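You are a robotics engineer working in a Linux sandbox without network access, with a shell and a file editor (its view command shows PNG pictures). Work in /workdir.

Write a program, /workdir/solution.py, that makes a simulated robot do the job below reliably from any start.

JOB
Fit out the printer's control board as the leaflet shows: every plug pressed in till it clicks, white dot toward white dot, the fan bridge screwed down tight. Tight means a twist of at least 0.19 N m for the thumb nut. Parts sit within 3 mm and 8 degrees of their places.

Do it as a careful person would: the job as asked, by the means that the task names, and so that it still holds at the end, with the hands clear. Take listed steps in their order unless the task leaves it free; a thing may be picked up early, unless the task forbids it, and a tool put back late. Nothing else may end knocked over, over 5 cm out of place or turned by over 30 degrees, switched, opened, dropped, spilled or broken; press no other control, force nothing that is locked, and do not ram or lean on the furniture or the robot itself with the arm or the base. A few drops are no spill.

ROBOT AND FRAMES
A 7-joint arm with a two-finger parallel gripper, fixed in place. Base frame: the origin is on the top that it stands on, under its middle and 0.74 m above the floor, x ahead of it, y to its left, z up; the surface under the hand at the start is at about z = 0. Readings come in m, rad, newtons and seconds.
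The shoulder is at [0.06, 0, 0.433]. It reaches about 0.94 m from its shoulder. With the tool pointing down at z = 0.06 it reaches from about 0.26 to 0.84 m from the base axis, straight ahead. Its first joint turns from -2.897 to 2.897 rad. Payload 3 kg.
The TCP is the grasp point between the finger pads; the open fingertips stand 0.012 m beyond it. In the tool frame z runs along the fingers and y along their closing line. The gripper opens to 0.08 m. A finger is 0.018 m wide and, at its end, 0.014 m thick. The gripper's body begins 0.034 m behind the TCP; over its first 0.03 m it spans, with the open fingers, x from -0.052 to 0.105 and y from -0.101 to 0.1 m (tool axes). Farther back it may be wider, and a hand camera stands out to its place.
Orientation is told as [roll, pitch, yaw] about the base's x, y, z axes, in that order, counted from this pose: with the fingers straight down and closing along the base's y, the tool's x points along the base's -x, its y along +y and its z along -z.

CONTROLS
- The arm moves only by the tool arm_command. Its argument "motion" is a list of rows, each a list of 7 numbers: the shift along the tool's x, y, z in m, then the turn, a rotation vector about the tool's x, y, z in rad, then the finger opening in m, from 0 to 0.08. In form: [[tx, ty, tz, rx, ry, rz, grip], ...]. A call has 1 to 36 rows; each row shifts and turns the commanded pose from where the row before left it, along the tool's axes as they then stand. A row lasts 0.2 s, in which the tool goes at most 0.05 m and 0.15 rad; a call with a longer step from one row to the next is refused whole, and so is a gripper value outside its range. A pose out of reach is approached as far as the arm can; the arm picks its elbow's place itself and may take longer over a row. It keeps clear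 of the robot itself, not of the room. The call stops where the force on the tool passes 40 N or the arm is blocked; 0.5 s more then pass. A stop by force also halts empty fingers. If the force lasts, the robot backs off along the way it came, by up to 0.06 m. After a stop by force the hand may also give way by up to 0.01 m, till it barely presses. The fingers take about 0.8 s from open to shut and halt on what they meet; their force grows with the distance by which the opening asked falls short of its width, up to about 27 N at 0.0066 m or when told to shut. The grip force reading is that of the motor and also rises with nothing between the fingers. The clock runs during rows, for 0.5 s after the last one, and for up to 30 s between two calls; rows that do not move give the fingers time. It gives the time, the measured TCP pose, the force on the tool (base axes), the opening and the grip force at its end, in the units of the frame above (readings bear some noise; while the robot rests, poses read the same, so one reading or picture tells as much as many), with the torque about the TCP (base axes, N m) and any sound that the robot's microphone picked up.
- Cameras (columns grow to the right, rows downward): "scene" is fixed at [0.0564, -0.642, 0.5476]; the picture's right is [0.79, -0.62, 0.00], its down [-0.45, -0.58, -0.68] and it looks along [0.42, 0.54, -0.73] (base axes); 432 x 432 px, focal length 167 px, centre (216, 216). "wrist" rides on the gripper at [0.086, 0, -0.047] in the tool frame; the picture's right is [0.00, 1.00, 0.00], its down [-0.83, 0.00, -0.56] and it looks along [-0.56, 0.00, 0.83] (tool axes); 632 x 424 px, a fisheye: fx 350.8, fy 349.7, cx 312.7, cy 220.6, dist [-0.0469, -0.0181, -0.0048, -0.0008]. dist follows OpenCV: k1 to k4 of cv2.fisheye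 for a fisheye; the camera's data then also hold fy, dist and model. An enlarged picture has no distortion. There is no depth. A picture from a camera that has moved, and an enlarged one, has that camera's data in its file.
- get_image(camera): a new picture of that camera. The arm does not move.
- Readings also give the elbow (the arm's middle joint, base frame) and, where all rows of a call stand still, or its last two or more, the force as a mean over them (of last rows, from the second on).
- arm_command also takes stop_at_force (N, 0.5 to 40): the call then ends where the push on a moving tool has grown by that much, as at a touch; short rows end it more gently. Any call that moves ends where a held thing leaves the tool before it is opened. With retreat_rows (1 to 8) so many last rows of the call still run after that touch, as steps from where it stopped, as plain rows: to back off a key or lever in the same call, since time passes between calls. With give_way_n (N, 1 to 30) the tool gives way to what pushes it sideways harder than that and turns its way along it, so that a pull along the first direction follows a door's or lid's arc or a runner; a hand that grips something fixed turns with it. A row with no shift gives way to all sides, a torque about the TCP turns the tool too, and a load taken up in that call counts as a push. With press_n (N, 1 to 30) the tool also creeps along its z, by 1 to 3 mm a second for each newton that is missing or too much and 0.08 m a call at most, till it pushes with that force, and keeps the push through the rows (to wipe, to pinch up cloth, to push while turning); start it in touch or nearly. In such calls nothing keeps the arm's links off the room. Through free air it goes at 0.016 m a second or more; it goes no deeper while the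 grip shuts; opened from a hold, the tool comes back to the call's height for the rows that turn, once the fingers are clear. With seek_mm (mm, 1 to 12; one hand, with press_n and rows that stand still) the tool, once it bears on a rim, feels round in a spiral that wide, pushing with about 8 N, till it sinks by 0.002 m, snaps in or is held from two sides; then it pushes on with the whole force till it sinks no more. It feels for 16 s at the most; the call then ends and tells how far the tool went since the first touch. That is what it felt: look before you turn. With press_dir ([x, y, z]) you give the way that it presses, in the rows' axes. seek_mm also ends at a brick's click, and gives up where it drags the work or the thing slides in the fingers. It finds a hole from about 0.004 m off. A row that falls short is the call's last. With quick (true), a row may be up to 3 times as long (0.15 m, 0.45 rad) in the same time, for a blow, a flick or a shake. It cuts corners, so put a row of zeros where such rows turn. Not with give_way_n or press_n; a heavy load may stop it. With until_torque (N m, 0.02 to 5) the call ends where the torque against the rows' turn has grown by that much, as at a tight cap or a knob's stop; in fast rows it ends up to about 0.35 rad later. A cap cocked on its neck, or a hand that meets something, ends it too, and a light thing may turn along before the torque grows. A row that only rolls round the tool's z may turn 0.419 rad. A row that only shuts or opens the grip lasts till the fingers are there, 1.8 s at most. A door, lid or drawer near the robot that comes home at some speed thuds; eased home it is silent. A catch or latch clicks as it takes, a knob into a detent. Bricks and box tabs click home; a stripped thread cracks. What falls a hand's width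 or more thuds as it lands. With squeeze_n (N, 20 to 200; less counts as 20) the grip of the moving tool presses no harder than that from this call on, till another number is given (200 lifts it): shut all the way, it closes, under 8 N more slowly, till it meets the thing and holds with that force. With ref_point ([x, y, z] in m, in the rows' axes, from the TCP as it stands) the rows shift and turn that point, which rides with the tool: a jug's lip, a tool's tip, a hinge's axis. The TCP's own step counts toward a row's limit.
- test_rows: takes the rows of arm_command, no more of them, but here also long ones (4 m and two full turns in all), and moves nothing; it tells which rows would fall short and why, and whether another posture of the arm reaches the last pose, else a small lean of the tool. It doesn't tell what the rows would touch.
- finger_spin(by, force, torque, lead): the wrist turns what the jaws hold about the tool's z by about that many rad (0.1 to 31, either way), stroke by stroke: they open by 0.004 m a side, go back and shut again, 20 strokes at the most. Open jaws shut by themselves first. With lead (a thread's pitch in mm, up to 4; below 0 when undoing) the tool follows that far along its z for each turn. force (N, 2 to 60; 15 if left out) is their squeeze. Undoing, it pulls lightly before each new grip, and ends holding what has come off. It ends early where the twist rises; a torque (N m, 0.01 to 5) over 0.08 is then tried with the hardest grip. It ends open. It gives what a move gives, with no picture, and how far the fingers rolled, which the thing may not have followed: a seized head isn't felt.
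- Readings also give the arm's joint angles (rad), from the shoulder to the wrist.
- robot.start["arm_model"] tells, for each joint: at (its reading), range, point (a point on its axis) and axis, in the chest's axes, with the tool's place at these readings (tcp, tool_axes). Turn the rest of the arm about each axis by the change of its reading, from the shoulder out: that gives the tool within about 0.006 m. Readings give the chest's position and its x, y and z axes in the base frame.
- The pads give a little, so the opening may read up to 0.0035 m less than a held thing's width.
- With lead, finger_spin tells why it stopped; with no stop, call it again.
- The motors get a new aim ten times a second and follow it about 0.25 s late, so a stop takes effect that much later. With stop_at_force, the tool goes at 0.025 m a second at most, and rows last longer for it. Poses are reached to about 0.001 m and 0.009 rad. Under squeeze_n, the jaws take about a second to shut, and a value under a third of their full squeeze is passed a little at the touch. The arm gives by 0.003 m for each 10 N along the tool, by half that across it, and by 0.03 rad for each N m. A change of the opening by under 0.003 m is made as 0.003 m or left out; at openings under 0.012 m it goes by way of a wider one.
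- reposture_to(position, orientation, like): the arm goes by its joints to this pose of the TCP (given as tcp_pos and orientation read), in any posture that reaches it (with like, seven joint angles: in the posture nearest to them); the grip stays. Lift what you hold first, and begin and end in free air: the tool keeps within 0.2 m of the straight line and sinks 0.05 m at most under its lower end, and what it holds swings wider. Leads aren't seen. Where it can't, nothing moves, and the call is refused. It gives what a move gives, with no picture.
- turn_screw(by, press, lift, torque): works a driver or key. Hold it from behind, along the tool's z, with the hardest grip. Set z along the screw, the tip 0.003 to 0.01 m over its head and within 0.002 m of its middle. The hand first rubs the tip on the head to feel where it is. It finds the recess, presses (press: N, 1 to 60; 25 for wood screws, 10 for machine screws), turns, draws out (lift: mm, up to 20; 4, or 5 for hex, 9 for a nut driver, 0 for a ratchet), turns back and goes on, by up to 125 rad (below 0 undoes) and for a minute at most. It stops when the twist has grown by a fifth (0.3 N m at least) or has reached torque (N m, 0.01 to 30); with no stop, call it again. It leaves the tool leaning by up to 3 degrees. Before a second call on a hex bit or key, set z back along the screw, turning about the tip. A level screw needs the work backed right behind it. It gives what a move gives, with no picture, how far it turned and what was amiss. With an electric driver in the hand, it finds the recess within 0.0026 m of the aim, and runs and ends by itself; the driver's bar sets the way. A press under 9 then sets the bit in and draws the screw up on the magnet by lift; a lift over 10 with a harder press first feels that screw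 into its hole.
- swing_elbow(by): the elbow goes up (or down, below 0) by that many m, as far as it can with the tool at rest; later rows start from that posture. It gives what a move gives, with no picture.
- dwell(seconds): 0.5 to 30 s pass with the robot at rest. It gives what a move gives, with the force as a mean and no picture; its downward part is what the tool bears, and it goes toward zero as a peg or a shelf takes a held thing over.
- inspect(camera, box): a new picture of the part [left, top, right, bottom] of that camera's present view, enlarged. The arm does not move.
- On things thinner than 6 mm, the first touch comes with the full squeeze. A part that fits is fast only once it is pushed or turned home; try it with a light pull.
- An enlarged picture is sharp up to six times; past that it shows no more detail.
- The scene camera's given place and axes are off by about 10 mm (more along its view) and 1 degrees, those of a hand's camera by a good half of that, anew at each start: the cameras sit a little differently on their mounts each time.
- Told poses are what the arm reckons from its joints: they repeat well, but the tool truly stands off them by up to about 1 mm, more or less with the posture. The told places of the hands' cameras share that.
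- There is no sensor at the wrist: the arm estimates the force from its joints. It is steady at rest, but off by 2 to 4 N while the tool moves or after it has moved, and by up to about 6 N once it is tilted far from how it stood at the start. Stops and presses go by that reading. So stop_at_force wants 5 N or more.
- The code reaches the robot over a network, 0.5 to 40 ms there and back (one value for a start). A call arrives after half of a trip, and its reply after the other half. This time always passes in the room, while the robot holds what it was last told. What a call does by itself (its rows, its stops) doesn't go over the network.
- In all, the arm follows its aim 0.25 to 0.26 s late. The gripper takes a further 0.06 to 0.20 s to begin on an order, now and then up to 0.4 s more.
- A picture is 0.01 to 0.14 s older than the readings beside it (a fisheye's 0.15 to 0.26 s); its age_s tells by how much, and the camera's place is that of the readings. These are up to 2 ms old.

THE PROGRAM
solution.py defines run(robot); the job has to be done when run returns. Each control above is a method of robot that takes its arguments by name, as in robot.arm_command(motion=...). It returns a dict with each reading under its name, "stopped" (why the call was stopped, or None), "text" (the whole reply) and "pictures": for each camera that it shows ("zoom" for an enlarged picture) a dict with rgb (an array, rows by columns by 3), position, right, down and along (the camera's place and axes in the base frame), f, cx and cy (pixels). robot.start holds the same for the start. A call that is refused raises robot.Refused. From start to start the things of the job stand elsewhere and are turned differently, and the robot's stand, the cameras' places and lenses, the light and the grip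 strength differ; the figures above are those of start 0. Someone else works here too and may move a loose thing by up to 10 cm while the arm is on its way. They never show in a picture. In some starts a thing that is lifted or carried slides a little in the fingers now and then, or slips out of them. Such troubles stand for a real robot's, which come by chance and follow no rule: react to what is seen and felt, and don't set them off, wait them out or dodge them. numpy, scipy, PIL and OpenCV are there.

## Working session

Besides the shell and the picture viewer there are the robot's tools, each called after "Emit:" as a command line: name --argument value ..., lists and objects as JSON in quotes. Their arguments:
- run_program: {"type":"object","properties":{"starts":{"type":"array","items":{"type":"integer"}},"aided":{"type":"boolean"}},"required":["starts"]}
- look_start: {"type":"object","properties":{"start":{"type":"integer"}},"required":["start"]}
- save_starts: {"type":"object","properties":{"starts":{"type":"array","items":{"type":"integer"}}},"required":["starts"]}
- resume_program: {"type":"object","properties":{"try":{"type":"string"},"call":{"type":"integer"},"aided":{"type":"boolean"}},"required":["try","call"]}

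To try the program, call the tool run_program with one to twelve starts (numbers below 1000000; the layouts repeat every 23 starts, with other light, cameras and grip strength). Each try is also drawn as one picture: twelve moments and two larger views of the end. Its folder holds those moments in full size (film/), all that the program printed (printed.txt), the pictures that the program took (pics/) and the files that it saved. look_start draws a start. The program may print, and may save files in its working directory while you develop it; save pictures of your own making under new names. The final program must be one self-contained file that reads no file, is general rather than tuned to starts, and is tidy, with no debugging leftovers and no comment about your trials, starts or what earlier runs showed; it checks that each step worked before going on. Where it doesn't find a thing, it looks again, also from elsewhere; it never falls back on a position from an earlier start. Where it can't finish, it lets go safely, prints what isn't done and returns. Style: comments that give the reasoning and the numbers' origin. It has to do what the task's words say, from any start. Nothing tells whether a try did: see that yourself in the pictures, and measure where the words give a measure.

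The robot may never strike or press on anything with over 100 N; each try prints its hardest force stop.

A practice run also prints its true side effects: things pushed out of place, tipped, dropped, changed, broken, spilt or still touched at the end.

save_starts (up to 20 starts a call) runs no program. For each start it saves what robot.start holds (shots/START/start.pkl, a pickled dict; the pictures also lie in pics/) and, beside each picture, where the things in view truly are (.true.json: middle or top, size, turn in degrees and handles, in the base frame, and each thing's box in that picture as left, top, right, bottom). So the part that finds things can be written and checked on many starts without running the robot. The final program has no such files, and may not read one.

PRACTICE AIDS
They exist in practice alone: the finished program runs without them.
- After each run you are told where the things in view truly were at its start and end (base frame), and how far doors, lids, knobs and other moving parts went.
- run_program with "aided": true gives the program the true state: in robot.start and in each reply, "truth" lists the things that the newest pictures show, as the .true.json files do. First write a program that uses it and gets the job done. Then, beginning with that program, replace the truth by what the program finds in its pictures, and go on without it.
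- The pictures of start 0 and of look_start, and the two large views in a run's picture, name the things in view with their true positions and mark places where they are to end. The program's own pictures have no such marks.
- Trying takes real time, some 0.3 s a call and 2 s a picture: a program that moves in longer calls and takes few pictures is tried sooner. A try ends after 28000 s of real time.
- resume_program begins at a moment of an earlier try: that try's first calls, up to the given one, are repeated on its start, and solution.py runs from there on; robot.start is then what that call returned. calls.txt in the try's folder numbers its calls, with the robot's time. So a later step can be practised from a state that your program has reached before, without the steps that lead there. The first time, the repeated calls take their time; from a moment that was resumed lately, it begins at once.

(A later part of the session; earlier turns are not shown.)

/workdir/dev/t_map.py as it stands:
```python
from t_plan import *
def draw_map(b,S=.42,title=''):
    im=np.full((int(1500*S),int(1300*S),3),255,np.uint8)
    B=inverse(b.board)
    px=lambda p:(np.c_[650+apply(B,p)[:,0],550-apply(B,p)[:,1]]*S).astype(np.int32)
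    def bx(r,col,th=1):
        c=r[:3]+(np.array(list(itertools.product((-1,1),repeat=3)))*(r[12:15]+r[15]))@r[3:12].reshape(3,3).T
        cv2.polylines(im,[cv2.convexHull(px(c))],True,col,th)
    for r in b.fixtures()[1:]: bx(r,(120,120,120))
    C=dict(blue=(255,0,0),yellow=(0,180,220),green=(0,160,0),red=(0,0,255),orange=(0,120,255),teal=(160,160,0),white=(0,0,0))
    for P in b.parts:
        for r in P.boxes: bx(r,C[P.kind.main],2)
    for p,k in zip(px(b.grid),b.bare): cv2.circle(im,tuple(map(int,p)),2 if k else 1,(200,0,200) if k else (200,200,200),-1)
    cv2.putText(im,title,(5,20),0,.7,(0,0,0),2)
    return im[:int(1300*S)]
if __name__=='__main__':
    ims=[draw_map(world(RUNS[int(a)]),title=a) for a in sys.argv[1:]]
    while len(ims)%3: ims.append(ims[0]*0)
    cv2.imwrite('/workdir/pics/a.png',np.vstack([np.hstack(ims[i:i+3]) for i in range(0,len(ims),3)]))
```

```bash
cd /workdir; cat src/p8_bench.py
```

```text
# ----------------------------------------------------------------------------------------------
# What is known about the bench, and looking for it
# ----------------------------------------------------------------------------------------------

UNSEEN_ROOM = np.array([box((-2000, -2000, 0), (2000, 2000, 275))])    # nothing tops the leaflet
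STAND_SHAPE = Shape([("black", block(450, 356, 72, 103, -75, 46)), ("black", block(400, 280, 0, 72, -100, 45)),
                     ("white", block(230, 170, 103, 440, 25))], 500)
# Places in the board's frame that are well clear of the table's edge and of the wall.
WORK_AREA = np.array([(x, y, -BOARD_TOP) for x in range(-440, 441, 20) for y in range(-320, 161, 20)])
LOOKOUTS = ((0, -10), (0, -230), (-280, -200), (-280, 60), (280, 60), (280, -200), (0, 120))
UPRIGHT = np.diag([0, 0, 1e3, 1e8, 1e8, 0])     # a fit's weight that keeps a thing flat on the table


class Part:
    def __init__(self, kind, T, rating=1.0):
        self.kind, self.T, self.rating, self.fitted = kind, T, rating, False
        self.moves = 0      # how often it has been set on the table

    @property
    def middle(self):
        return apply(self.T, self.kind.shape.middle)

    @property
    def boxes(self):
        return placed(self.kind.boxes, self.T)


def ball(centre, radius):
    return centre + radius * sphere(20)


def surroundings(kind, T, margin):
    """Points round a part, that far from it."""
    corners = list(itertools.product(*zip(kind.shape.low, kind.shape.high)))
    return np.vstack([ball(corner, margin) for corner in apply(T, corners)])


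def hidden_share(points, eye, screens):
    return np.any([shape.hides(apply(inverse(T), points), apply(inverse(T), eye)) for shape, T in screens], axis=0).mean()


def straight_down(along):
    """A liking for cameras that look straight down, the picture's long side in this direction."""
    return lambda camera: 30 * (1 + camera[2, 2]) - 3 * abs(camera[:3, 0] @ along)


class Bench:
    def __init__(self, arm):
        self.arm = arm
        self.board = self.leaflet = None
        self.holders = []           # (shape, boxes, pose)
        self.parts = []
        self.board_looks = []       # (told camera pose, points on the board, the same as that camera saw them)
        self.tcp_looks = []         # the TCP as the camera saw it
        self.bare = np.zeros(len(WORK_AREA))    # how much bare table has been seen round each place
        self.failed_grips = []      # tool poses
        arm.obstacles = self.obstacles

    def fixtures(self):
        """Boxes of all that is not a part."""
        if self.leaflet is None:
            return np.vstack([UNSEEN_ROOM, STAND])
        return np.vstack([TABLE, STAND, placed(np.vstack([BOARD_BOXES, WALL]), self.board),
                          placed(LEAFLET_BOXES, self.leaflet), *[placed(boxes, T) for _, boxes, T in self.holders]])

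    def obstacles(self, but=()):
        return np.vstack([self.fixtures(), *[part.boxes for part in self.parts if part not in but]])

    def screens(self):
        return [(STAND_SHAPE, np.eye(4))] + ([] if self.leaflet is None else [(LEAFLET, self.leaflet)])

    def picture(self, points=None):
        view = self.arm.picture(points)
        return self.annotated(view) if self.leaflet is not None else view

    def annotated(self, view):
        """Tell a view what hides parts, and where the bench has a part's colour."""
        view.screens = view.screens[:1] + self.screens()
        pcb, white = view.shadow(PCB, self.board, 2), view.shadow(PLATE, self.board, 2)
        for shape, _, T in self.holders:
            white |= view.shadow(shape, T, 2)
        green = view.smooth[..., 1]
        if pcb.any():       # the green plugs are brighter than the circuit board, but not than their sockets
            view.backdrop["green"] = pcb & (green < 1.4 * np.median(green[pcb])) | view.shadow(TERMINALS, self.board, 2)
        view.backdrop["white"] = white
        return view

    def look_at(self, point, distance, dislike=lambda camera: 0.0):
        """Bring the wrist camera to where it has a free sight of the point from that far."""
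        arm, obstacles, options = self.arm, self.obstacles(), []
        body, ring = arm.body(), point + stack((circle(15, sides=4), 0))
        for yaw, pitch, roll in itertools.product(range(0, 360, 20), (34, 17, 0, -15), (0, -25, 25)):
            R = about(Z, yaw) @ about(X, roll) @ about(Y, pitch) @ FINGERS_DOWN
            T = pose(R, point - R @ apply(CAMERA, distance * Z))
            if gap(placed(body, T), obstacles) >= 25:
                posture, cost = arm.best_posture(T, obstacles)
                if posture is not None:
                    cost += 12 * hidden_share(ring, apply(T, CAMERA[:3, 3]), self.screens()) + abs(roll) / 80
                    options.append((cost + dislike(T @ CAMERA), T, posture))
        for _, T, posture in sorted(options, key=lambda option: option[0])[:6]:
            path = arm.route(arm.joints, posture)
            if path:
                with contextlib.suppress(Mishap):
                    return arm.follow(path, T)
        raise NoWay("there is no place to look from")

    def neighbours(self, part):
        return [(other.kind.shape, other.T) for other in self.parts if other is not part]

    def hidden(self, part, T, tool):
        """How much of a part at the pose T other things hide from the camera, with the hand at `tool`."""
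        points = apply(T, part.kind.shape.points[::len(part.kind.shape.points) // 30])
        return hidden_share(points, apply(tool, CAMERA[:3, 3]), self.screens() + self.neighbours(part))

    def look_closely(self, part):
        self.look_at(part.middle, 170, lambda camera: 12 * self.hidden(part, part.T, camera @ inverse(CAMERA)))

    def match_board(self, guesses, doubt):
        """Fit the board, which is within `doubt` mm of one of the guesses, in a new picture: (pose or None, picture)."""
        view = self.picture(apply(guesses[0], rim(236, 156, 0, 2)))
        view.screens += [(part.kind.shape, guesses[0] @ inverse(self.board) @ part.T) for part in self.parts if part.fitted]
        guesses = [slide(BOARD, slide(BOARD, T, view, doubt, doubt), view, 3) for T in guesses]
        T, score = max((fit(BOARD, T, [view], (2, 1.5, 1, 0.7, 0.5, 0.4, 0.3, 0.2, 0.2)) for T in guesses),
                       key=lambda result: result[1])
        DEBUG("board", view, _board=T, score=score, step=step_between(guesses[0], T)[:3])
        return T if score > 0.33 else None, view

    def measure_board(self, guesses, doubt):
        """Add a look at the board to those that fix the camera's mount; False if it doesn't show."""
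        T, view = self.match_board(guesses, doubt)
        if T is None:
            return False
        points = BOARD.points[shown_edges(BOARD, T, view)]
        points = points[np.linspace(0, len(points) - 1, 16).astype(int)]
        self.board_looks.append((view.told, points, apply(inverse(view.T) @ T, points)))
        self.board = T
        self.solve_mount()
        return True

    def check_board(self):
        """Look for the board anew, in case it has been moved; gives a wide picture of it."""
        self.look_at(self.board[:3, 3], 330, straight_down(self.board[:3, 0]))
        wide = self.picture()
        T = level(sight_board([wide], self.board[:3, 3], 130)[0], BOARD_TOP)
        T = T if T[:3, 0] @ self.board[:3, 0] > 0 else T @ pose(about(Z, 180))
        T = self.match_board([T, self.board], 8)[0]
        if T is not None and (norm(step_between(self.board, T)[:2]) > 1.5 or apart(level(T), self.board)[1] > 0.7):
            for part in self.parts:
                part.T = level(T, BOARD_TOP) @ inverse(self.board) @ part.T if part.fitted else part.T
            self.board = level(T, BOARD_TOP)
        return self.annotated(wide)

    def measure_pads(self):
        """See where the fingers stand from the camera; unlike the board, this is free of the arm's errors."""
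        pads, tool = pad_shape(self.arm.grip), self.arm.pose
        view = self.arm.picture(apply(tool, 1.15 * pads.corners))
        view.screens = []
        T, score = fit(pads, slide(pads, tool, view, 3, 3), [view], FINE, (tool, np.diag([0, 0, 0, 1e4, 1e6, 1e4])))
        DEBUG("pads", view, score=score, off=(inverse(tool) @ T)[:3, 3])
        if score > 0.4 and apart(T, tool)[0] < 3:
            self.tcp_looks.append(apply(inverse(view.T), T[:3, 3]))
            self.solve_mount()

    def solve_mount(self):
        """The camera's mount and the board's pose that best agree with all looks at the board and the pads."""
        flat = level(self.board, BOARD_TOP)

        def unpack(z):
            return pose(turn(z[3:6] / 1000), z[:3]), nudged(flat, np.r_[z[6:9], 0, 0, z[9] / 1000])

        def misfit(z):
            mount, board = unpack(z)
            # Far pictures count for less. The last terms hold the mount and the board's height
            # to what is known of them beforehand.
            errors = [(apply(told @ mount, seen) - apply(board, points)).ravel() * 200 / norm(seen.mean(0))
                      for told, points, seen in self.board_looks]
            errors += [apply(CAMERA @ mount, tcp) * 15 for tcp in self.tcp_looks]
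            return np.concatenate([*errors, z[:3] / 4, z[3:6] / 8, z[8:9] * 3])

        result = least_squares(misfit, np.ones(10), diff_step=1e-3)
        DEBUG("mount", x=result.x, rms=np.sqrt((result.fun ** 2).mean()))
        self.arm.mount, self.board = unpack(result.x)

    def first_sights(self):
        """Wide pictures that may show the board: those of the start, then others with the hand turned round."""
        yield [View(picture) for picture in self.arm.robot.start["pictures"].values()]
        ahead = self.arm.aim
        for a in (-70, -140, 70, 140):
            self.arm.line(ahead @ pose(about(Z, a)))
            yield [self.picture()]

    def find_board(self):
        """Find the board roughly, then exactly from straight above; gives the wide picture from there."""
        for views in self.first_sights():
            rough = [sight_board([view], np.array([300, 0]), np.array([500, 700]))[::-1] for view in views]
            for T in [T for score, T in best_first(rough) if score > 0.4]:
                with contextlib.suppress(Mishap):
                    self.look_at(T[:3, 3], 440, straight_down(T[:3, 0]))
                    view = self.picture()
                    T, score = sight_board([view], T[:3, 3], 250)
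                    T = level(T, BOARD_TOP)
                    if score > 0.4 and self.measure_board([T, T @ pose(about(Z, 180))], 21):
                        view.remount(self.arm.mount)
                        return view
        raise Mishap("the board is nowhere to be seen")

    def calibrate(self):
        """See the board from different sides, as the camera sits a little askew on its mount."""
        for x in (0, -40, 40, 0):
            def sameness(camera):
                return -min(apart(camera, told)[1] + 1.5 * angle_between(camera[:3, 2], told[:3, 2])
                            for told, _, _ in self.board_looks) / 30
            self.look_at(apply(self.board, (x, 0, 0)), 200, sameness)
            self.measure_board([self.board], 24 if len(self.board_looks) < 3 else 8)
        self.measure_pads()

    def floor_at(self, points):
        """Height of the table, tray or board under each point."""
        slabs = [(self.board, (129, 87), 4), (self.board, (110, 70), BOARD_TOP)]
        slabs += [(T, (94, 64), 6) for _, _, T in self.holders]
        return np.max([z * (abs(apply(inverse(T), points)[..., :2]) < half).all(-1) for T, half, z in slabs], axis=0)

    def settled(self, kind, T, eye, most):
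        """T moved along the line of sight, which a picture tells least about, till the part rests on something.

        On the bare table the height is sure; elsewhere the part is lowered by at most so much.
        """
        floors = self.floor_at(apply(T, 1.2 * kind.shape.corners))
        if np.ptp(floors) == 0 and T[2, 2] > 0.997:
            T = level(T, T[2, 3])
        sight = unit(apply(T, kind.shape.middle) - eye)
        shifts = np.arange(-12, most + 3 * (floors.max() == 0), 0.2)[:, None] * sight
        points = apply(T, kind.shape.points) + shifts[:, None]
        misfit = abs((points[..., 2] - self.floor_at(points)).min(1)) + 0.3 * norm(shifts, axis=1)
        return shifted(T, shifts[misfit.argmin()])

    def note_bare_table(self, view):
        """Remember the places that a wide picture shows to be bare table."""
        spots = apply(self.board, WORK_AREA)[:, None] + stack((circle(36, sides=12), 0), (circle(18, sides=6), 0))
        self.bare = np.maximum(self.bare, (view.votes(spots, "table") > 0).mean(1))

    def bare_spots(self, part, toward, least):
        """Free places in easy reach, at least that far from a part: first those that are on its way."""
        spots, things = apply(self.board, WORK_AREA) * [1, 1, 0], self.obstacles(but=[part])[len(TABLE):]
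        away, reach = norm(spots - part.middle, axis=1), norm((spots - SHOULDER)[:, :2], axis=1)
        costs = away + norm(spots - toward, axis=1) + 600 * (1 - self.bare) + 4 * np.maximum(abs(reach - 510) - 110, 0)
        costs[(away < least) | (abs(reach - 510) > 200)] = math.inf
        while np.isfinite(costs).any():
            spot = spots[costs.argmin()]
            costs[costs.argmin()] = math.inf
            # Room for the fingers all round it, and for the hand's body above.
            if gap(np.array([box(spot, spot + 60 * Z, 42), box(spot + (-80, -80, 65), spot + (80, 80, 150))]), things, 1) > 0:
                costs[norm(spots - spot, axis=1) < 35] = math.inf
                yield spot

    def blobs(self, view):
        """Patches of the parts' colours in a wide picture that no known thing explains: (colour, place, mm2)."""
        trays, free = view.backdrop["white"], view.open.copy()
        for part in self.parts:
            free &= ~view.shadow(part.kind.shape, part.T, 3)
        ground = (view.masks["table"] | trays).astype(np.float32)
        # Things on the floor or on a shelf aren't surrounded by the table.
        on_table = cv2.blur(ground * free, (61, 61)) > 0.4 * cv2.blur(free.astype(np.float32), (61, 61))
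        masks, found = dict(view.masks), []
        for colour, bench, least in (("green", view.backdrop.get("green", trays), 3),
                                     ("white", trays & ~view.shadow(PCB, self.board), 4),
                                     ("black", view.shadow(PLATE, self.board, 4), 4)):
            masks[colour] = cv2.morphologyEx((masks[colour] & ~bench).astype(np.uint8), cv2.MORPH_OPEN, np.ones((least, least)))
        for colour in [*dict.fromkeys(kind.main for kind in KINDS), "black"]:
            mask = cv2.morphologyEx(masks[colour].astype(np.uint8), cv2.MORPH_CLOSE, np.ones((3, 3)))
            _, _, stats, centres = cv2.connectedComponentsWithStats(mask * free)
            for pixels, centre in zip(stats[1:, cv2.CC_STAT_AREA], centres[1:]):
                point = view.on_level(centre, 12)
                point = view.on_level(centre, 9 + self.floor_at(point))
                distance = norm(point - view.eye)
                area = pixels * (distance / view.f[0]) ** 2
                least, most = (110, 900) if colour in ("white", "black") else (30, 9000)
                if (pixels > 8 and least < area < most and distance < 1.6 * view.eye[2] and norm(point[:2]) < 1050
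                        and on_table[int(centre[1]), int(centre[0])]):
                    found.append((colour, point, area))
        return found

    def loose(self, kind=None):
        return [part for part in self.parts if not part.fitted and kind in (None, part.kind)]

    def missing(self, kind):
        return sum(part.kind is kind for part in self.parts) < sum(step[0] is kind for step in STEPS)

    def scan(self, wide, wanted=None):
        """Bring the list of loose parts up to date from a wide picture, with a close-up of each new patch.

        With a kind `wanted`, any patch at all is tried for that kind.
        """
        self.note_bare_table(wide)
        for part in self.loose():
            place = wide.shadow(part.kind.shape, part.T, 1)
            if wide.shows(ball(part.middle, part.kind.radius), 20).all() and wide.open[place].all():
                if wide.masks["table"][place].mean() > 0.8:
                    print("gone", part.kind.name, part.middle)  # DEBUG
                    self.parts.remove(part)
        DEBUG("scan", wide, blobs=[f"{c} {p[:2].round()} {a:.0f}" for c, p, a in self.blobs(wide)])
        known = list(self.parts)
        self.examine_pockets(wide)
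        for colour, point, area in sorted(self.blobs(wide), key=lambda blob: not wanted or blob[0] != wanted.main):
            if any(gap(part.boxes, box(point, point)[None]) < 8 for part in self.parts if part not in known):
                continue
            if wanted and self.missing(wanted) and self.floor_at(point) < BOARD_TOP and wanted is not BRIDGE:
                self.examine({colour, wanted.main}, point)
            elif colour == "orange" and area > 800 and self.examine_bridge(wide, point):
                continue
            elif colour != "black" and (colour != "white" or self.missing(SPACER)):
                self.examine({colour}, point)

    def identify(self, colours, view, point):
        """The best match among the small parts of these colours: (rating, pose, kind)."""
        return best_first((*recognise(kind, view, point, self.floor_at(point)), kind)
                          for kind in KINDS if kind.main in colours and kind is not BRIDGE)[0]

    def add(self, part):
        """List a part, unless a surer one takes up its place; gives whether it was listed."""
        rivals = [other for other in self.parts if gap(part.boxes, other.boxes) < -4]
        if any(other.fitted or other.rating > part.rating for other in rivals):
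            return False
        self.parts = [other for other in self.parts if other not in rivals] + [part]
        return True

    def examine(self, colours, point):
        view = self.picture(ball(point, 36))
        rating, T, kind = self.identify(colours, view, point)
        DEBUG("examine", view, kind, T, ratings=[rating])
        if rating > (1.15 if self.floor_at(point) == BOARD_TOP else 0.95):      # the board is full of edges
            self.add(Part(kind, plain_pose(kind, self.settled(kind, T, view.eye, 12)), rating))

    def look_over(self, place, distance, along, wanted=None):
        """Scan the table round a place in the board's frame, if the camera can get there."""
        with contextlib.suppress(Mishap):
            self.look_at(apply(self.board, (*place, 0)), distance, straight_down(self.board[:3, :3] @ along))
            self.scan(self.picture(), wanted)

    def search(self, kind):
        """Look over the table from one place after another till a loose part of this kind is known."""
        for distance, along in ((330, Y), (230, X)):
            for place in LOOKOUTS:
                if self.loose(kind):
                    return
                self.look_over(place, distance, along, kind)
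            if not self.loose(kind):    # it may have been taken for another part of its colour
                self.parts = [part for part in self.parts if part.fitted or part.kind.main != kind.main]

    def examine_pockets(self, wide):
        """The two tall plugs show little from above, so their pockets in the tray are tried directly."""
        tray = self.holders[-1][2]
        for kind, place in ((RADIO, (70, 35, 6)), (STICK, (46, -35, 6))):
            middle = apply(tray, place) + 20 * Z
            if len(self.holders) < 2 or not self.missing(kind) or not wide.shows(ball(middle, 20), 20).all():
                continue
            view = self.picture(ball(middle, 36))
            guesses = [slide(kind.shape, tray @ pose(about(Z, a), place), view, 4) for a in (0, 180)]
            rating, T = best_first(rated_fit(kind, T, view, FINE, (20, 2000)) for T in guesses)[0]
            DEBUG("pocket", view, kind, T, ratings=[rating])
            if rating > 0.8:
                self.add(Part(kind, T, 2))

    def refit(self, part):
        """Measure a part anew from near by; False if it isn't there."""
        kind = part.kind
        view = self.picture(surroundings(kind, part.T, 18))
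        view.screens += self.neighbours(part)
        rating, T = rated_fit(kind, slide(kind.shape, part.T, view, 6), view, COARSE + FINE)
        rating, T = right_way_round(kind, rating, T, view)
        first = rating  # DEBUG
        if (rating < 1.35 or mark_seen(kind, T, view) < 0) and kind is not BRIDGE:
            rating, T, kind = best_first([(rating + 0.02, T, kind), self.identify({kind.main}, view, part.middle)])[0]
        DEBUG("refit", view, kind, T, ratings=[first, rating], dot=mark_seen(kind, T, view), change=step_between(part.T, T) * [1, 1, 1, 57, 57, 57], settle=(self.settled(kind, T, view.eye, 4) - T)[2, 3])
        self.parts.remove(part)
        same = kind is part.kind
        part.kind, part.rating, part.T = kind, rating + 1, plain_pose(kind, self.settled(kind, T, view.eye, 1.5))
        return rating > 0.95 and self.add(part) and same

    def examine_bridge(self, wide, point):
        z = self.floor_at(point)
        ends = np.vstack([rim(34, 38, z + 4, 3) + x * X for x in (-90, 90)])
        tests = [(ends, "orange", 1), (rim(120, 32, z + 14), "black", 0.5), (rim(230, 54, z + 4), "orange", -0.5)]
        T = shifted(place_flat([wide], tests, (*(point[:2] - 110), 0), (*(point[:2] + 110), 180))[0], z * Z)
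        view = self.picture(apply(T, rim(250, 70, 0, 2)))
        rating, T = rated_fit(BRIDGE, slide(BRIDGE.shape, T, view, 6), view, (3, 2, 2) + COARSE + FINE[:3])
        DEBUG("bridge", view, BRIDGE, T, ratings=[rating])
        return rating > 1.1 and self.add(Part(BRIDGE, T, rating))

    def survey(self):
        self.arm.grip = WIDE
        self.arm.shift(max(0, 390 - self.arm.pose[2, 3]) * Z, 45)      # the hand may start just over the leaflet
        views = [self.find_board()]
        self.leaflet = sight_leaflet(views, self.board)[0]
        self.calibrate()
        views[0].remount(self.arm.mount)
        for side, (shape, boxes) in ((-1, DRIVER_HOLDER), (1, PLUG_HOLDER)):
            self.look_at(apply(self.board, (side * 210, -60, 0)), 440, straight_down(self.board[:3, 1]))
            views.append(self.arm.picture())
            self.leaflet = sight_leaflet(views, self.board)[0]
            wide = copy.copy(views[-1])
            wide.open = wide.open & ~np.any([wide.shadow(*screen, 3) for screen in self.screens()], axis=0)
            T, score = sight_holder([views[0], wide], self.board, side)
            view = self.picture(apply(T, rim(200, 140, 0, 2)))
            T2, s2 = fit(shape, T, [view], (2, 1.5, 1, 0.7, 0.5, 0.4), (T, UPRIGHT))
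            print("holder", score, s2, step_between(T, T2))  # DEBUG
            self.holders.append((shape, boxes, T2))
            self.scan(self.annotated(wide))
        for place in LOOKOUTS:      # a part that isn't known could be knocked
            if any(map(self.missing, KINDS)):
                self.look_over(place, 330, X)
```

```bash
cd /workdir; cat src/p7_arm.py src/p9_plan.py
```

```text
# ----------------------------------------------------------------------------------------------
# Moving the arm and taking pictures
# ----------------------------------------------------------------------------------------------

CAMERA = pose(turn((-0.4682, -0.4686, 1.5196)), (85.8, -0.23, -46.6))    # as told, in the tool frame
CARRY_HEIGHT = 68   # under the hand and its load: the posts, the tallest things on the board, reach 55
TOUCH = 7.0         # N; the force reading is off by up to 4 N in motion
GIVE = 0.33         # mm by which the arm gives for each newton
WIDE = 60           # an opening through which the camera sees what is under the hand
SHARPEST = 6.0      # enlargement beyond which no more detail shows


class Mishap(Exception):
    """A step did not work out; the caller looks at what is there now and plans again."""


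class NoWay(Mishap):
    """There is no clear way to a pose."""


class Lost(Mishap):
    """A part can't be found, or can't be got at."""


class Arm:
    def __init__(self, robot):
        self.robot = robot
        self.reading = robot.start
        self.aim = self.pose                # the commanded pose, from which rows count
        self.grip = min(self.width, 80)     # the commanded opening
        self.load = np.zeros((0, 16))       # boxes of what is held, in the tool frame
        self.mount = np.eye(4)
        self.heard = ""
        self.obstacles = lambda: np.vstack([TABLE, STAND])
        self.wide = View(robot.start["pictures"]["wrist"])

    @property
    def pose(self):
        roll, pitch, yaw = self.reading["orientation"]
        return pose(turn(yaw * Z) @ turn(pitch * Y) @ turn(roll * X) @ FINGERS_DOWN,
                    1000 * np.array(self.reading["tcp_pos"]))

    @property
    def joints(self):
        return np.array(self.reading["joint angles"])

    @property
    def width(self):
        return 1000 * self.reading["width"]

    @property
    def force(self):
        return np.array(self.reading["contact_force"])

    @property
    def clicked(self):
        return "snap" in self.heard

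    def call(self, control, **arguments):
        """Run a control that moves; gives why it stopped early, or None."""
        try:
            self.reading = getattr(self.robot, control)(**arguments)
        except self.robot.Refused as refusal:
            self.aim = self.pose
            raise NoWay(f"the robot refused: {refusal}") from None
        self.heard += str(self.reading.get("heard") or "")
        stopped = self.reading["stopped"]
        if stopped:
            self.aim = self.pose
            if "left the tool" in stopped:
                raise Mishap(stopped)
        return stopped

    def line(self, goal, step=25.0, **options):
        """Move straight to the pose `goal`, `step` mm a row."""
        distance, angle = apart(self.aim, goal)
        n = min(36, max(1, math.ceil(distance / step), math.ceil(angle / 7)))
        shift = (goal[:3, 3] - self.aim[:3, 3]) / n
        spin = turn_vector(self.aim[:3, :3].T @ goal[:3, :3]) / n
        rows = [[*(shift @ self.aim[:3, :3] @ turn(i * spin) / 1000), *spin, self.grip / 1000] for i in range(n)]
        self.aim = goal
        stopped = self.call("arm_command", motion=np.array(rows).tolist(), **options)
        if apart(self.pose, self.aim)[0] > 4 + GIVE * norm(self.force):
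            self.aim, stopped = self.pose, "the arm fell short"
        return stopped

    def shift(self, by, step=25.0, **options):
        return self.line(shifted(self.aim, by), step, **options)

    def feel(self, goal, step=4.0):
        """Move to `goal`, or till something is touched; gives the height left. A stop is tried twice."""
        for _ in range(2):
            if not self.line(goal, step, stop_at_force=TOUCH) or self.pose[2, 3] < goal[2, 3] + 4:
                break
            step = min(step, 2.0)
        return self.pose[2, 3] - goal[2, 3]

    def press(self, force, **options):
        """Press straight down with that force for two seconds."""
        if not self.rest(10, press_n=force, press_dir=(-self.aim[2, :3]).tolist(), **options):
            self.aim = shifted(self.pose, -GIVE * self.force[2] * Z)

    def over(self, tool):
        """The pose straight over `tool` at which the hand and its load pass over all parts."""
        return shifted(tool, max(CARRY_HEIGHT - lowest(placed(self.body(), tool), Z), 12) * Z)

    def rest(self, rows=1, **options):
        return self.call("arm_command", motion=[[0, 0, 0, 0, 0, 0, float(self.grip) / 1000]] * rows, **options)

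    def set_grip(self, opening):
        if abs(opening - self.grip) > 0.1:
            self.grip = opening
            self.rest()

    def open_wide(self, *tools):
        """Open the fingers, so that the camera sees between them, as far as there is room here and at these poses."""
        obstacles = self.obstacles()
        for opening in (WIDE, 48, 36, 24):
            if all(gap(placed(fingers(opening), T), obstacles) > 1 for T in (self.pose, *tools)):
                break
        self.set_grip(opening)

    def body(self):
        """Boxes of all that rides with the tool."""
        return np.vstack([HAND, fingers(max(self.grip, self.width)), self.load])

    def best_posture(self, T, obstacles, near=None, pull=0.25):
        """The easiest posture for T whose forearm is clear, and its cost; or (None, inf)."""
        if gap(placed(OUTRIGGERS, T), TRUNK) < 21:      # the robot won't bring them nearer
            return None, math.inf
        options = postures(T)
        near = self.joints if near is None else near
        costs = strain(options) + pull * norm(options - near, axis=1)
        for i in np.argsort(costs)[:40:8]:
            if gap(forearm(options[i])[1], obstacles, 5) > 0:
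                return options[i], costs[i]
        return None, math.inf

    def _leg_ok(self, a, b, body, obstacles, room):
        """Whether the joint-space line from a to b is clear and stays near the tool's straight line."""
        n = max(3, math.ceil(abs(b - a).max() / 0.05))
        start, end = forward(a)[0][:3, 3], forward(b)[0][:3, 3]
        for share in sorted(np.arange(1, n + 1) / n, key=lambda s: (s * 4) % 1):
            T, links = forearm(a + share * (b - a))
            bulge = norm(T[:3, 3] - start - share * (end - start))
            if bulge > (70 if len(self.load) else 150) or T[2, 3] < min(start[2], end[2]) - (40 if T[2, 3] > 110 else 8):
                return False
            if gap(np.vstack([placed(body, T), links]), obstacles, room) < room:
                return False
        return True

    def _legs(self, a, b, check, depth):
        """Postures that lead from a to b, halving the way and pulling its middle onto the line."""
        if check(a, b):
            return [b]
        if depth == 0:
            return None
        middle = (a + b) / 2
        ends = np.array([forward(q)[0][:3, 3] - SHOULDER for q in (a, b)])
        point = ends.mean(0)
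        point[:2] *= max(1, min(norm(ends[:, :2], axis=1).mean(), 330) / norm(point[:2]))   # round the trunk
        options = postures(pose(forward(middle)[0][:3, :3], point + SHOULDER + 5 * depth * Z))
        if len(options) and abs(options - middle).max(1).min() < 0.8:
            middle = options[norm(options - middle, axis=1).argmin()]
        first = self._legs(a, middle, check, depth - 1)
        second = first and self._legs(middle, b, check, depth - 1)
        return first + second if second else None

    def route(self, start, goal):
        """The lowest clear list of postures from `start` to `goal`, over the top of all parts; or None."""
        body, obstacles = self.body(), self.obstacles()

        def room(q):
            T, links = forearm(q)
            return gap(np.vstack([placed(body, T), links]), obstacles)

        def raised(q, height):
            T = forward(q)[0]
            out = (T[:3, 3] - SHOULDER) * [1, 1, 0]
            rise = max(0, height - lowest(placed(body, T), Z))
            inward = np.clip(norm(out) - np.clip(norm(out), 350, 650), -rise, rise) * min(1, height / 200)
            options = postures(shifted(T, rise * Z - inward * unit(out)))
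            return options[norm(options - q, axis=1).argmin()] if rise > 4 and len(options) else q

        if room(goal) < -3:         # more than the boxes' padding
            return None
        for height, depth in ((CARRY_HEIGHT, 3), (110, 2), (170, 3), (260, 3), (380, 3)):
            stops, path = [start, raised(start, height), raised(goal, height), goal], []
            for a, b in zip(stops, stops[1:]):
                if a is not b:
                    least = min(room(a), room(b))
                    least = min(8, 0.6 * least, least) - 1
                    legs = self._legs(a, b, lambda p, q: self._leg_ok(p, q, body, obstacles, least), depth)
                    if legs is None:
                        break
                    path += legs
            else:
                return path
        return None

    def travel(self, goal, posture=None):
        """Go to the pose `goal` through free air."""
        if posture is None:
            posture = self.best_posture(goal, self.obstacles())[0]
        path = posture is not None and self.route(self.joints, posture)
        if not path:
            raise NoWay("no clear way to the next pose")
        self.follow(path, goal)

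    def follow(self, path, goal):
        """Go through these postures to `goal`. Long turns go in legs, and a load in short ones, which are slower."""
        stops = [self.joints]
        for q in path:
            length = apart(forward(stops[-1])[0], forward(q)[0])[0] if len(self.load) else 0
            n = 1 + int(max(length / 75, abs(q - stops[-1]).max() / 1.4))
            stops += list(np.linspace(stops[-1], q, n + 1)[1:])
        for q in stops[1:]:
            self.reposture(q, goal if q is stops[-1] else forward(q)[0])

    def reposture(self, q, T, halvings=2):
        """Go by the joints to the posture q, which has the tool at T; where that is refused, by halves or by rows."""
        R, self.aim = T[:3, :3] @ FINGERS_DOWN, T
        angles = [math.atan2(R[2, 1], R[2, 2]), -math.asin(np.clip(R[2, 0], -1, 1)), math.atan2(R[1, 0], R[0, 0])]
        try:
            stopped = self.call("reposture_to", position=(T[:3, 3] / 1000).tolist(), orientation=angles, like=q.tolist())
        except NoWay:
            if halvings:
                middle = (self.joints + q) / 2
                self.reposture(middle, forward(middle)[0], halvings - 1)
                return self.reposture(q, T, halvings - 1)
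            stopped = self.line(T, 15, stop_at_force=2 * TOUCH)
        if stopped:
            raise Mishap(stopped)

    def sight(self, tool=None):
        """The wrist camera at this tool pose, as a view that is good for its geometry only."""
        view = copy.copy(self.wide)
        view.told = (self.pose if tool is None else tool) @ CAMERA
        view.remount(self.mount)
        return view

    def picture(self, points=None):
        """The wrist camera's whole picture, or an enlarged one that takes in these points."""
        if points is None:
            picture = self.robot.get_image(camera="wrist")["pictures"]["wrist"]
        else:
            pixels, size = self.sight().project(points), self.wide.size
            middle = np.clip((pixels.min(0) + pixels.max(0)) / 2, 20, size - 20)
            half = max(np.ptp(pixels, axis=0).max() / 2, 0.42 * size[0] / SHARPEST)
            window = np.r_[np.maximum(middle - half, 0), np.minimum(middle + half, size)].round().astype(int)
            picture = self.robot.inspect(camera="wrist", box=window.tolist())["pictures"]["zoom"]
        view = View(picture, self.mount, self.wide.gains)
        view.truth = self.robot.truth  # DEBUG
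        view.screens = [(finger_shape(round(self.width)), self.pose)]
        return view
# ----------------------------------------------------------------------------------------------
# Choosing how to take a part and where to put it.
#
# Most plugs lie on their side. Near the table the hand can lean by some 47 degrees one way and
# 37 the other, which is nearly a quarter turn: enough to stand a plug on the table, from where it
# is taken again from above. A fuse can't stand, so it goes straight into its socket, leaning.
# A part that lies awkwardly is first laid down in the open, or just shifted there with any grip.
# ----------------------------------------------------------------------------------------------

CLOSINGS = (about(Z, 90) @ FINGERS_DOWN, FINGERS_DOWN, about(X, 90) @ FINGERS_DOWN)     # along the part's x, y, z
FLIPS = (np.eye(3), about(Z, 180))
FIT, STAND_UP, LAY, SHIFT = "fit", "stand", "lay", "shift"
CLEAR = 1.0         # the least planned gap: about the accuracy of the arm


@functools.cache
def profile(kind, axis):
    """The part as seen along a closing axis: points 0.8 mm apart, and where its two sides lie at each."""
    steps, R = np.arange(-26, 26.1, 0.8), CLOSINGS[axis]
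    points = np.array([(u, 0, w) for u in steps for w in steps]) @ R.T + kind.shape.middle
    enter, leave = kind.shape.crossings(points, np.tile(R[:, 1], (len(points), 1)))
    hit = leave > enter
    keep = hit.any(1)
    return points[keep], np.where(hit, enter, np.inf).min(1)[keep], np.where(hit, leave, -np.inf).max(1)[keep]


@functools.cache
def grips(kind, axis, tilt):
    """Where fingers from this direction hold a part: the TCP in its frame, the width, the pads' area in touch."""
    points, near, far = profile(kind, axis)
    R = CLOSINGS[axis] @ about(Y, tilt)
    x, _, z = ((points - kind.shape.middle) @ R).T.astype(np.float32)
    places = np.array([(u, 0, z.min() - TIP + depth) for u in np.arange(-15, 15.1, 1.5) for depth in range(2, 22)], np.float32)
    ahead = z - places[:, 2:]
    inside = np.minimum(FINGER_HALF - abs(x - places[:, :1]), TIP - ahead)
    # The jaws stop on the widest thing that they might meet, and hold where both of them touch.
    low = np.where(inside > -2, near, np.inf).min(1, keepdims=True)
    high = np.where(inside > -2, far, -np.inf).max(1, keepdims=True)
    area = 0.64 * ((inside > 0.5) & (ahead > -4.7) & (near < low + 0.25) & (far > high - 0.25)).sum(1)
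    good = (area > 6) & ((high - low)[:, 0] > 4)        # a thinner hold can't be told from empty jaws
    places, low, high = places[good], low[good], high[good]
    return kind.shape.middle + (places + (low + high) / 2 * Y) @ R.T, (high - low)[:, 0].astype(float), area[good]


def leaning(kind, up, fingers_along, lean):
    """The part on the level z = 0 with its side `up` on top, tipped by `lean` degrees to right the hand."""
    R = swing(up, Z)
    R = about(unit(np.cross(R @ fingers_along, -Z)), lean) @ R
    return pose(R, -(kind.shape.corners @ R[2]).min() * Z)


class Move:
    """A way to take a part (`grasp`, the tool in its frame) and to let it go (`rest`, as leaning() gives it)."""

    def __init__(self, purpose, up, taken, grasp, width, lean, cost):
        self.purpose, self.up, self.grasp, self.width, self.lean, self.cost = purpose, up, grasp, width, lean, cost
        self.tool = taken @ grasp
        self.opening = self.posture = self.goal = self.goal_posture = None


class Planner:
    """Plans the next move of a part toward the pose `slot`, or with `aside` out of the way.

    `alone` plans as if no other loose part were there. `slack` lets the fingertips come that much
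    nearer to what the part lies on, or touch it.
    """

    def __init__(self, bench, part, slot, aside=False, alone=False, slack=0.0):
        self.bench, self.arm, self.part, self.kind = bench, bench.arm, part, part.kind
        self.slot, self.aside, self.slack = slot, aside, slack
        self.may_shift = aside or not part.moves or slack > 0   # once in the open, a part gains little by another place
        self.obstacles = bench.obstacles(but=bench.loose() if alone else [part])

    def square_grips(self):
        """Grips on two opposite faces: (the part's pose, the tool's axes and places in it, widths, costs)."""
        kind, T = self.kind, self.part.T
        poses = [T @ pose(about(Z, a)) for a in range(0, 180, 15)] if kind.round and abs(T[2, 2]) > 0.9 else [T]
        axes = (1,) if kind.round or kind is BRIDGE else range(3)
        for T, axis, tilt, flip in itertools.product(poses, axes, range(0, 360, 3), FLIPS):
            R = CLOSINGS[axis] @ about(Y, tilt) @ flip
            tool_up = T[2, :3] @ R
            if tool_up[2] < -0.45 and abs(tool_up[1]) < 0.5:
                places, widths, areas = grips(kind, axis, tilt)
                # A firm hold is wanted, about the middle of the pads and no deeper than it need be.
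                beside, _, ahead = ((kind.shape.middle - places) @ R).T
                yield T, R, places, widths, 60 / areas + 0.02 * abs(beside) - 0.02 * ahead

    def rough_grips(self):
        """Level grips round the part's middle at any angle to its faces, like square_grips()."""
        shape, T = self.kind.shape, self.part.T
        grid = np.array([(u, 0, w) for u in range(-8, 9, 2) for w in range(-18, 3, 2)], float)
        step = 6 if self.slack else 12
        for yaw, pitch in itertools.product(range(0, 360, step), range(-48, 49, step)):
            R = T[:3, :3].T @ about(Z, yaw) @ about(Y, pitch) @ FINGERS_DOWN
            _, across, along = ((shape.corners - shape.middle) @ R).T
            offsets = grid[grid[:, 2] + TIP > min(along.min() + 8, 0)]      # the tips reach the middle, or 8 mm deep
            places = shape.middle + (offsets + (across.min() + across.max()) / 2 * Y) @ R.T
            costs = 0.3 * np.ptp(across) + 0.03 * offsets[:, 0] ** 2 + 0.03 * (offsets[:, 2] + 3) ** 2
            if np.ptp(across) < 60:
                yield T, R, places, np.full(len(places), np.ptp(across)), costs

    def leans(self, purpose, up, limit, R, places, width):
        """For each finger place, the least lean at which the part can be set down with the hand clear."""
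        ground = -self.slot[2, 3] if purpose is FIT else 0
        spare = 5.3 if purpose is FIT and self.kind is NUT else CLEAR     # so that turning fingers pass over the fans
        needed = np.full(len(places), np.inf)
        for lean in range(limit, -1, -1):
            rest = leaning(self.kind, up, R[:, 2], lean)
            height, tool_up = apply(rest, places)[:, 2], rest[2, :3] @ R
            needed[(height + lowest(HAND, tool_up) > ground + 2 * CLEAR)
                   & (height + lowest(fingers(width), tool_up) > spare)] = lean
        return needed

    def purposes(self, R):
        """What a square grip from this direction may serve for: (purpose, side on top, most lean, cost)."""
        kind, slant, moves = self.kind, angle_between(R[:, 2], -Z), self.part.moves
        upright = self.part.T[2, 2] > 0.9
        if not self.aside and (slant < 7 or (slant < 55 and not kind.lean)):
            yield FIT, Z, 0 if slant < 7 else 14, 0.25 * min(slant, 6) + 0.02 * slant
        if slant < 75 and (self.may_shift if upright else kind.lean):
            yield STAND_UP, Z, kind.lean, 5 + 0.01 * slant + 5 * (not kind.lean)
        for up in (X, -X):
            if angle_between(R[:, 2], -up) < 65 and not upright and kind is not BRIDGE:
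                yield LAY, up, 14, 10 + 0.02 * angle_between(R[:, 2], -up) + 4 * moves

    def candidates(self):
        """Lists of moves, one for each direction and purpose, that keep the hand above the ground."""
        uses = [(grip, self.purposes(grip[1])) for grip in self.square_grips()]
        if self.may_shift:
            uses += [(grip, [(SHIFT, self.part.T[2, :3], 14, 11)]) for grip in self.rough_grips()]
        for (T, R, places, widths, costs), purposes in uses:
            tcps = apply(T, places)
            tips = tcps[:, None] + stack((outline(2 * FINGER_HALF, widths.max(initial=0) + 30), TIP)) @ (T[:3, :3] @ R).T
            free = (tips[..., 2] - self.bench.floor_at(tips)).min(1) > max(CLEAR - self.slack, 0)
            free &= tcps[:, 2] + lowest(HAND, T[2, :3] @ R) > CLEAR
            if free.any():
                failures = sum(norm(tool[:3, 3] - self.part.middle) < 25 and apart(tool, T @ pose(R))[1] < 20
                               for tool in self.bench.failed_grips)
                for purpose, up, limit, cost in purposes:
                    yield costs[free] + cost + 3 * failures ** 2, (purpose, up, limit, T, R, places[free], widths[free])

    def can_take(self, move):
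        """Find an opening with which the fingers get down round the part."""
        own = self.part.boxes
        for h in (0, 30, 60):       # the robot's plate and the leaflet overhang the table
            if gap(placed(HAND, shifted(move.tool, h * Z)), np.vstack([self.obstacles, own]), CLEAR) < CLEAR:
                return False
        tool = shifted(move.tool, self.slack * Z)
        for margin, cost in ((8, 0), (5, 0.3), (3, 1)):
            move.opening = min(move.width + 2 * margin, 80)
            if gap(placed(fingers(move.opening, move.width), tool), self.obstacles, CLEAR) >= CLEAR:
                way = np.vstack([placed(fingers(move.opening), shifted(tool, h * Z)) for h in (0, 7, 15, 25, 45, 68)])
                if gap(way, np.vstack([self.obstacles, own]), CLEAR) > 0.5 * CLEAR:
                    move.cost += cost
                    return True
        return False

    def room_at(self, move, goal):
        """The hand's gap to everything when the part is at `goal` and the fingers open to let go."""
        return gap(placed(np.vstack([HAND, fingers(move.width + 6, move.width)]), goal @ move.grasp), self.obstacles, 3)

    def can_fit(self, move, short=0.0):
        """Find the turn and the least lean with which the hand gets the part to its place, or that much short of it."""
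        options = []
        for a in self.kind.turns[::3 if self.kind.round else 1]:
            for lean in range(move.lean, 15 if move.grasp[2, 2] > -0.99 else 1, 2):
                goal = self.slot @ pose(about(Z, a)) @ leaning(self.kind, Z, move.grasp[:3, 2], lean)
                room = self.room_at(move, shifted(goal, short * Z))
                if room >= CLEAR:
                    posture, cost = self.arm.best_posture(goal @ move.grasp, self.obstacles, move.posture, 0.1)
                    cost += 0.4 * (3 - room) + 3 * (lean ** 2 - move.lean ** 2) / 225
                    # Under a leaning hand the camera is so low that fitted parts may hide this one.
                    cost += 10 * max(0, self.bench.hidden(self.part, goal, goal @ move.grasp) - 0.5)
                    options.append((cost, lean, goal, posture))
                    break
        if options:
            cost, move.lean, move.goal, move.goal_posture = min(options, key=lambda option: option[0])
            move.cost += cost
        return move.goal_posture is not None

    def can_set_down(self, move):
        """Find a bare spot near by, and a turn, for setting the part on the table."""
        rest, best = leaning(self.kind, move.up, move.grasp[:3, 2], move.lean), math.inf
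        grasps = [move.grasp]
        if move.purpose is LAY:     # it is to be taken next with the hand leaning far over its top end
            grasps.append(pose(about(Z, heading(move.up)) @ about(Y, 42) @ FINGERS_DOWN @ FLIPS[1],
                               12 * move.up + self.kind.height * Z))
        hand = np.vstack([self.kind.boxes, *[placed(np.vstack([HAND, fingers(move.width + 16)]), grasp) for grasp in grasps]])
        for spot in self.bench.bare_spots(self.part, self.slot[:3, 3], 130 * self.aside):
            for a in range(0, 360, 20):
                goal = pose(about(Z, a), spot) @ rest
                if gap(placed(hand, goal), self.obstacles[len(TABLE):], 10) < 10:
                    continue
                posture, cost = self.arm.best_posture(goal @ move.grasp, self.obstacles, move.posture, 0.15)
                if cost < best and move.purpose is LAY:
                    cost += self.arm.best_posture(goal @ grasps[1], self.obstacles, posture, 0.15)[1]
                if cost < best:
                    best, move.goal, move.goal_posture = cost, goal, posture
            if best < 0.8:
                break
            best -= 0.04        # each farther spot has to be better by that much
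        return move.goal is not None

    def first_workable(self, costs, purpose, up, limit, T, R, places, widths):
        """The cheapest of these finger places that the arm reaches and that collides with nothing."""
        leans = self.leans(purpose, up, limit, R, places, widths.max())
        costs = costs + 3 * (leans / (limit + 1)) ** 2
        strays = abs(norm((apply(T, places) - SHOULDER)[:, :2], axis=1) - 500)      # from the middle of the reach
        for _ in range(16):
            i = costs.argmin()
            if costs[i] == math.inf:
                break
            move = Move(purpose, up, T, pose(R, places[i]), widths[i], int(leans[i]), costs[i])
            costs[norm(places - places[i], axis=1) < 2.5] = math.inf
            if self.can_take(move):
                move.posture, effort = self.arm.best_posture(move.tool, self.obstacles, pull=0.15)
                move.cost += effort
                if move.posture is None:
                    costs[strays > strays[i] - 3] = math.inf
                elif purpose is not FIT or self.can_fit(move):
                    return move
        return None

    def moves(self):
        """Workable moves, the best first."""
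        found = []
        for costs, details in sorted(self.candidates(), key=lambda item: item[0].min()) + [(None, None)]:
            found.sort(key=lambda move: move.cost)
            while found and (costs is None or found[0].cost < costs.min() + 0.5):
                move = found.pop(0)
                if move.purpose is FIT or self.can_set_down(move):
                    yield move
            move = costs is not None and self.first_workable(costs, *details)
            found += [move] if move else []

    def hindrances(self):
        """The loose parts that are in the way of the best moves."""
        found = []
        for move in itertools.islice(self.moves(), 12):
            tools = [move.tool, shifted(move.tool, 20 * Z)] + [move.goal @ move.grasp] * (move.purpose is FIT)
            hand = np.vstack([placed(np.vstack([HAND, fingers(move.opening, move.width)]), tool) for tool in tools])
            found += [part for part in self.bench.loose() if part not in [self.part, *found] and gap(hand, part.boxes) < 2 * CLEAR]
        return found

    def way_out(self, grasp, width):
        """A move that puts the part, held as it is, on the table: upright if it can be, else with the hand straight."""
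        for purpose, up, limit in ((STAND_UP, Z, self.kind.lean), (SHIFT, -grasp[:3, 2], 0)):
            lean = self.leans(purpose, up, limit, grasp[:3, :3], grasp[None, :3, 3], width)[0]
            move = Move(purpose, up, self.part.T, grasp, width, min(lean, limit), 0)
            if (lean <= limit or purpose is SHIFT) and self.can_set_down(move):
                return move
        raise Mishap("there is no room to put the part down")
```

```bash
cd /workdir; dev/ln.sh runs/033_start31 145 170 2>/dev/null || dev/ln.sh 033_start31 145 170; cat dev/ln.sh; cat dev/show.py
```

```text
#!/bin/bash
# ln.sh RUNDIR from to : log entries by number
awk -v a=$2 -v b=$3 '/^\[[0-9]+ c/{n=substr($1,2)+0} n>=a && n<=b' /workdir/runs/$1/log.txt | grep -v ^REFUSED | sed 's/the force on the tool changed.*tool got//; s/  */ /g; s/\[ /[/g; s/\([0-9][0-9]\)\.[0-9]*/\1/g' | cut -c1-${W:-210}
"""show.py RUNDIR:n,n,n RUNDIR:n ... -> pics/a.jpg (env RAW, R cols, S size)"""
from lib import *
S=int(os.environ.get('S',330)); C=int(os.environ.get('R',4)); ims=[]
for a in sys.argv[1:]:
    r,ns=a.split(':'); r=r.replace('_','_start') if 'start' not in r else r
    for n in ns.split(','):
        d=dbg(f'/workdir/runs/{r}/dbg/{int(n):03d}.pkl'); v=d['view']; im=v.rgb.copy()
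        if not os.environ.get('RAW'):
            if d['T'] is not None: im=draw(v,d['kind'].shape,d['T'],im)
            if d['kw'].get('_board') is not None: im=draw(v,BOARD,d['kw']['_board'],im)
        k=S/max(im.shape[:2]); im=cv2.resize(im,None,fx=k,fy=k,interpolation=cv2.INTER_AREA); o=np.zeros((S,S,3),np.uint8); o[:im.shape[0],:im.shape[1]]=im[:S,:S]
        cv2.putText(o,f"{r.split('start')[1]}:{n} {d['tag']}",(3,14),0,.5,(255,0,255),1); ims.append(o)
while len(ims)%C and len(ims)>C: ims.append(ims[0]*0)
cv2.imwrite('/workdir/pics/a.jpg',np.vstack([np.hstack(ims[i:i+C]) for i in range(0,len(ims),C)])[:,:,::-1])
```

```bash
cd /workdir; W=260 dev/ln.sh 033_start31 142 170; cd dev; python t_map.py 8 >/dev/null 2>&1; ls ../pics
```

```text
[142 c240] held blue driver [509 -175 31] up [0. -0.01 1. ] ratings=[1.27 0.26 1.01 0.53 0.96 0.49 0.73] change=[-0.91 -0.4 0.51 -0.01 -0.34 0.03]
[143 c240] depth along=1.47 across=0.74
[144 c240] place blue driver [508 -175 32] up [0. -0.01 1. ] score=0.67 board=[0.6 -0.71 0.69 -0.05 -0.09 0.09]
[145 c240] lineup off=[0.47 -0.41 0.38 0.38 -0.15 -0.21] lag=[0.09 -0.23 0.37 0.07 -0.25 -0.12]
[146 c242] enter left=5.12 off=[-0.22 0.22 5.12] force=[-0.9 1.5 0.1] heard=
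[147 c243] press off=[-0.92 1.02 -0.88] force=[0.1 0.2 1.4] heard=snap stopped=stopped in row 10: it sank and bears again, or is held from two sides; the commanded pose is now the measured one
[148 c245] DONE blue driver t=348
[149 c245] plan gold driver purpose=lay cost=12 lean=0 width=22 opening=32 tcp=[11 -6.63 11] up=[0.66 0.11 -0.74] d=[350 41]
[150 c251] refit gold driver [152 -139 7.4] up [0.99 -0.03 -0.1 ] ratings=[1.53 1.53] dot=1 change=[-1.52 -0. -0.76 -1.26 -0.41 -0.52] settle=0.92
[151 c251] plan gold driver purpose=lay cost=11 lean=0 width=22 opening=32 tcp=[11 -5.96 11] up=[0.64 0.1 -0.76] d=[51 30]
[152 c256] grip off=[-1.32 0.25 0.07] width=0.0 want=22 force=[0. -2.4 0.3] ff=33
[153 c257] MISHAP text=the fingers missed the gold driver at=[154 -144 19] t=366
[154 c261] scan blobs=['yellow [156 -69] 94', 'white [450 -81] 114', 'white [404 -222] 234', 'white [58 -385] 458', 'black [227 -44] 412', 'black [161 -58] 135']
[155 c262] examine gold driver [156 -63 7.1] up [1. -0.03 -0.09] ratings=[1.36]
[156 c262] plan gold driver purpose=lay cost=15 lean=0 width=22 opening=32 tcp=[11 -5.96 11] up=[0.64 0.1 -0.76] d=[160 36]
[157 c266] refit gold driver [150 -145 5.3] up [-0.99 0.01 -0.11] ratings=[0.02 0.04] dot=0 change=[-1.19 -5.8 -2.93 -124 -126 -18] settle=2.8
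[158 c266] MISHAP text=the gold driver isn't where it was at=[181 -187 83] t=376
[159 c269] scan blobs=['white [94 -424] 690', 'black [264 -88] 133']
[160 c272] refit gold driver [157 -63 6.5] up [1. -0.01 -0.1 ] ratings=[1.44 1.44] dot=0 change=[1.46 0.46 -1.86 1.32 0.55 -0.08] settle=1.66
[161 c272] MISHAP text=there is no way to take the gold driver at=[209 -81 84] t=395
[162 c275] scan blobs=['white [379 -100] 171', 'white [394 -113] 120', 'white [392 -188] 113', 'black [122 -3.] 155', 'black [193 -0.] 373']
[163 c278] refit gold driver [158 -62 7.9] up [0.99 -0.01 -0.11] ratings=[1.62 1.62] dot=0 change=[0.45 1.39 -0.05 0.82 -0.17 0.32] settle=0.0
[164 c278] MISHAP text=there is no way to take the gold driver at=[214 -65 84] t=415
[165 c281] scan blobs=['black [236 52] 149', 'black [123 3.] 279', 'black [231 -41] 283']
[166 c284] refit gold driver [158 -62 8.2] up [0.99 -0.01 -0.11] ratings=[1.62 1.62] dot=0 change=[0.06 -0.24 0.31 -0.02 -0.07 0.1 ] settle=-0.18
[167 c284] MISHAP text=there is no way to take the gold driver at=[215 -63 83] t=435
Not finished, as there is no way to take the gold driver. Not fitted: gold driver, green plug, green plug, green plug, red fuse, yellow fuse, relay, wireless module, firmware stick, spacer, spacer, fan bridge, thumb nut, thumb nut
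[168 c288] final 
AUDIT blue [-65, 34, 13] -0 | blue [-1, 34, 13] -0 | blue [31, 34, 13] -0 | blue [-33, 35, 13] -0 | drive [-261, -29, -4] -0 | fan b [167, -267, -3] -174 | gold [-298, -132, -2] -84 | green [148, -98, -2] -177 | leafl [-34, 308, 123] 2 | orang [-85, -211, -1] 
END done 4 real 423 cpu 76 calls 290
a.jpg
a.png
b.jpg
c.jpg
w0.png
w1.png
w2.png
w3.png
```

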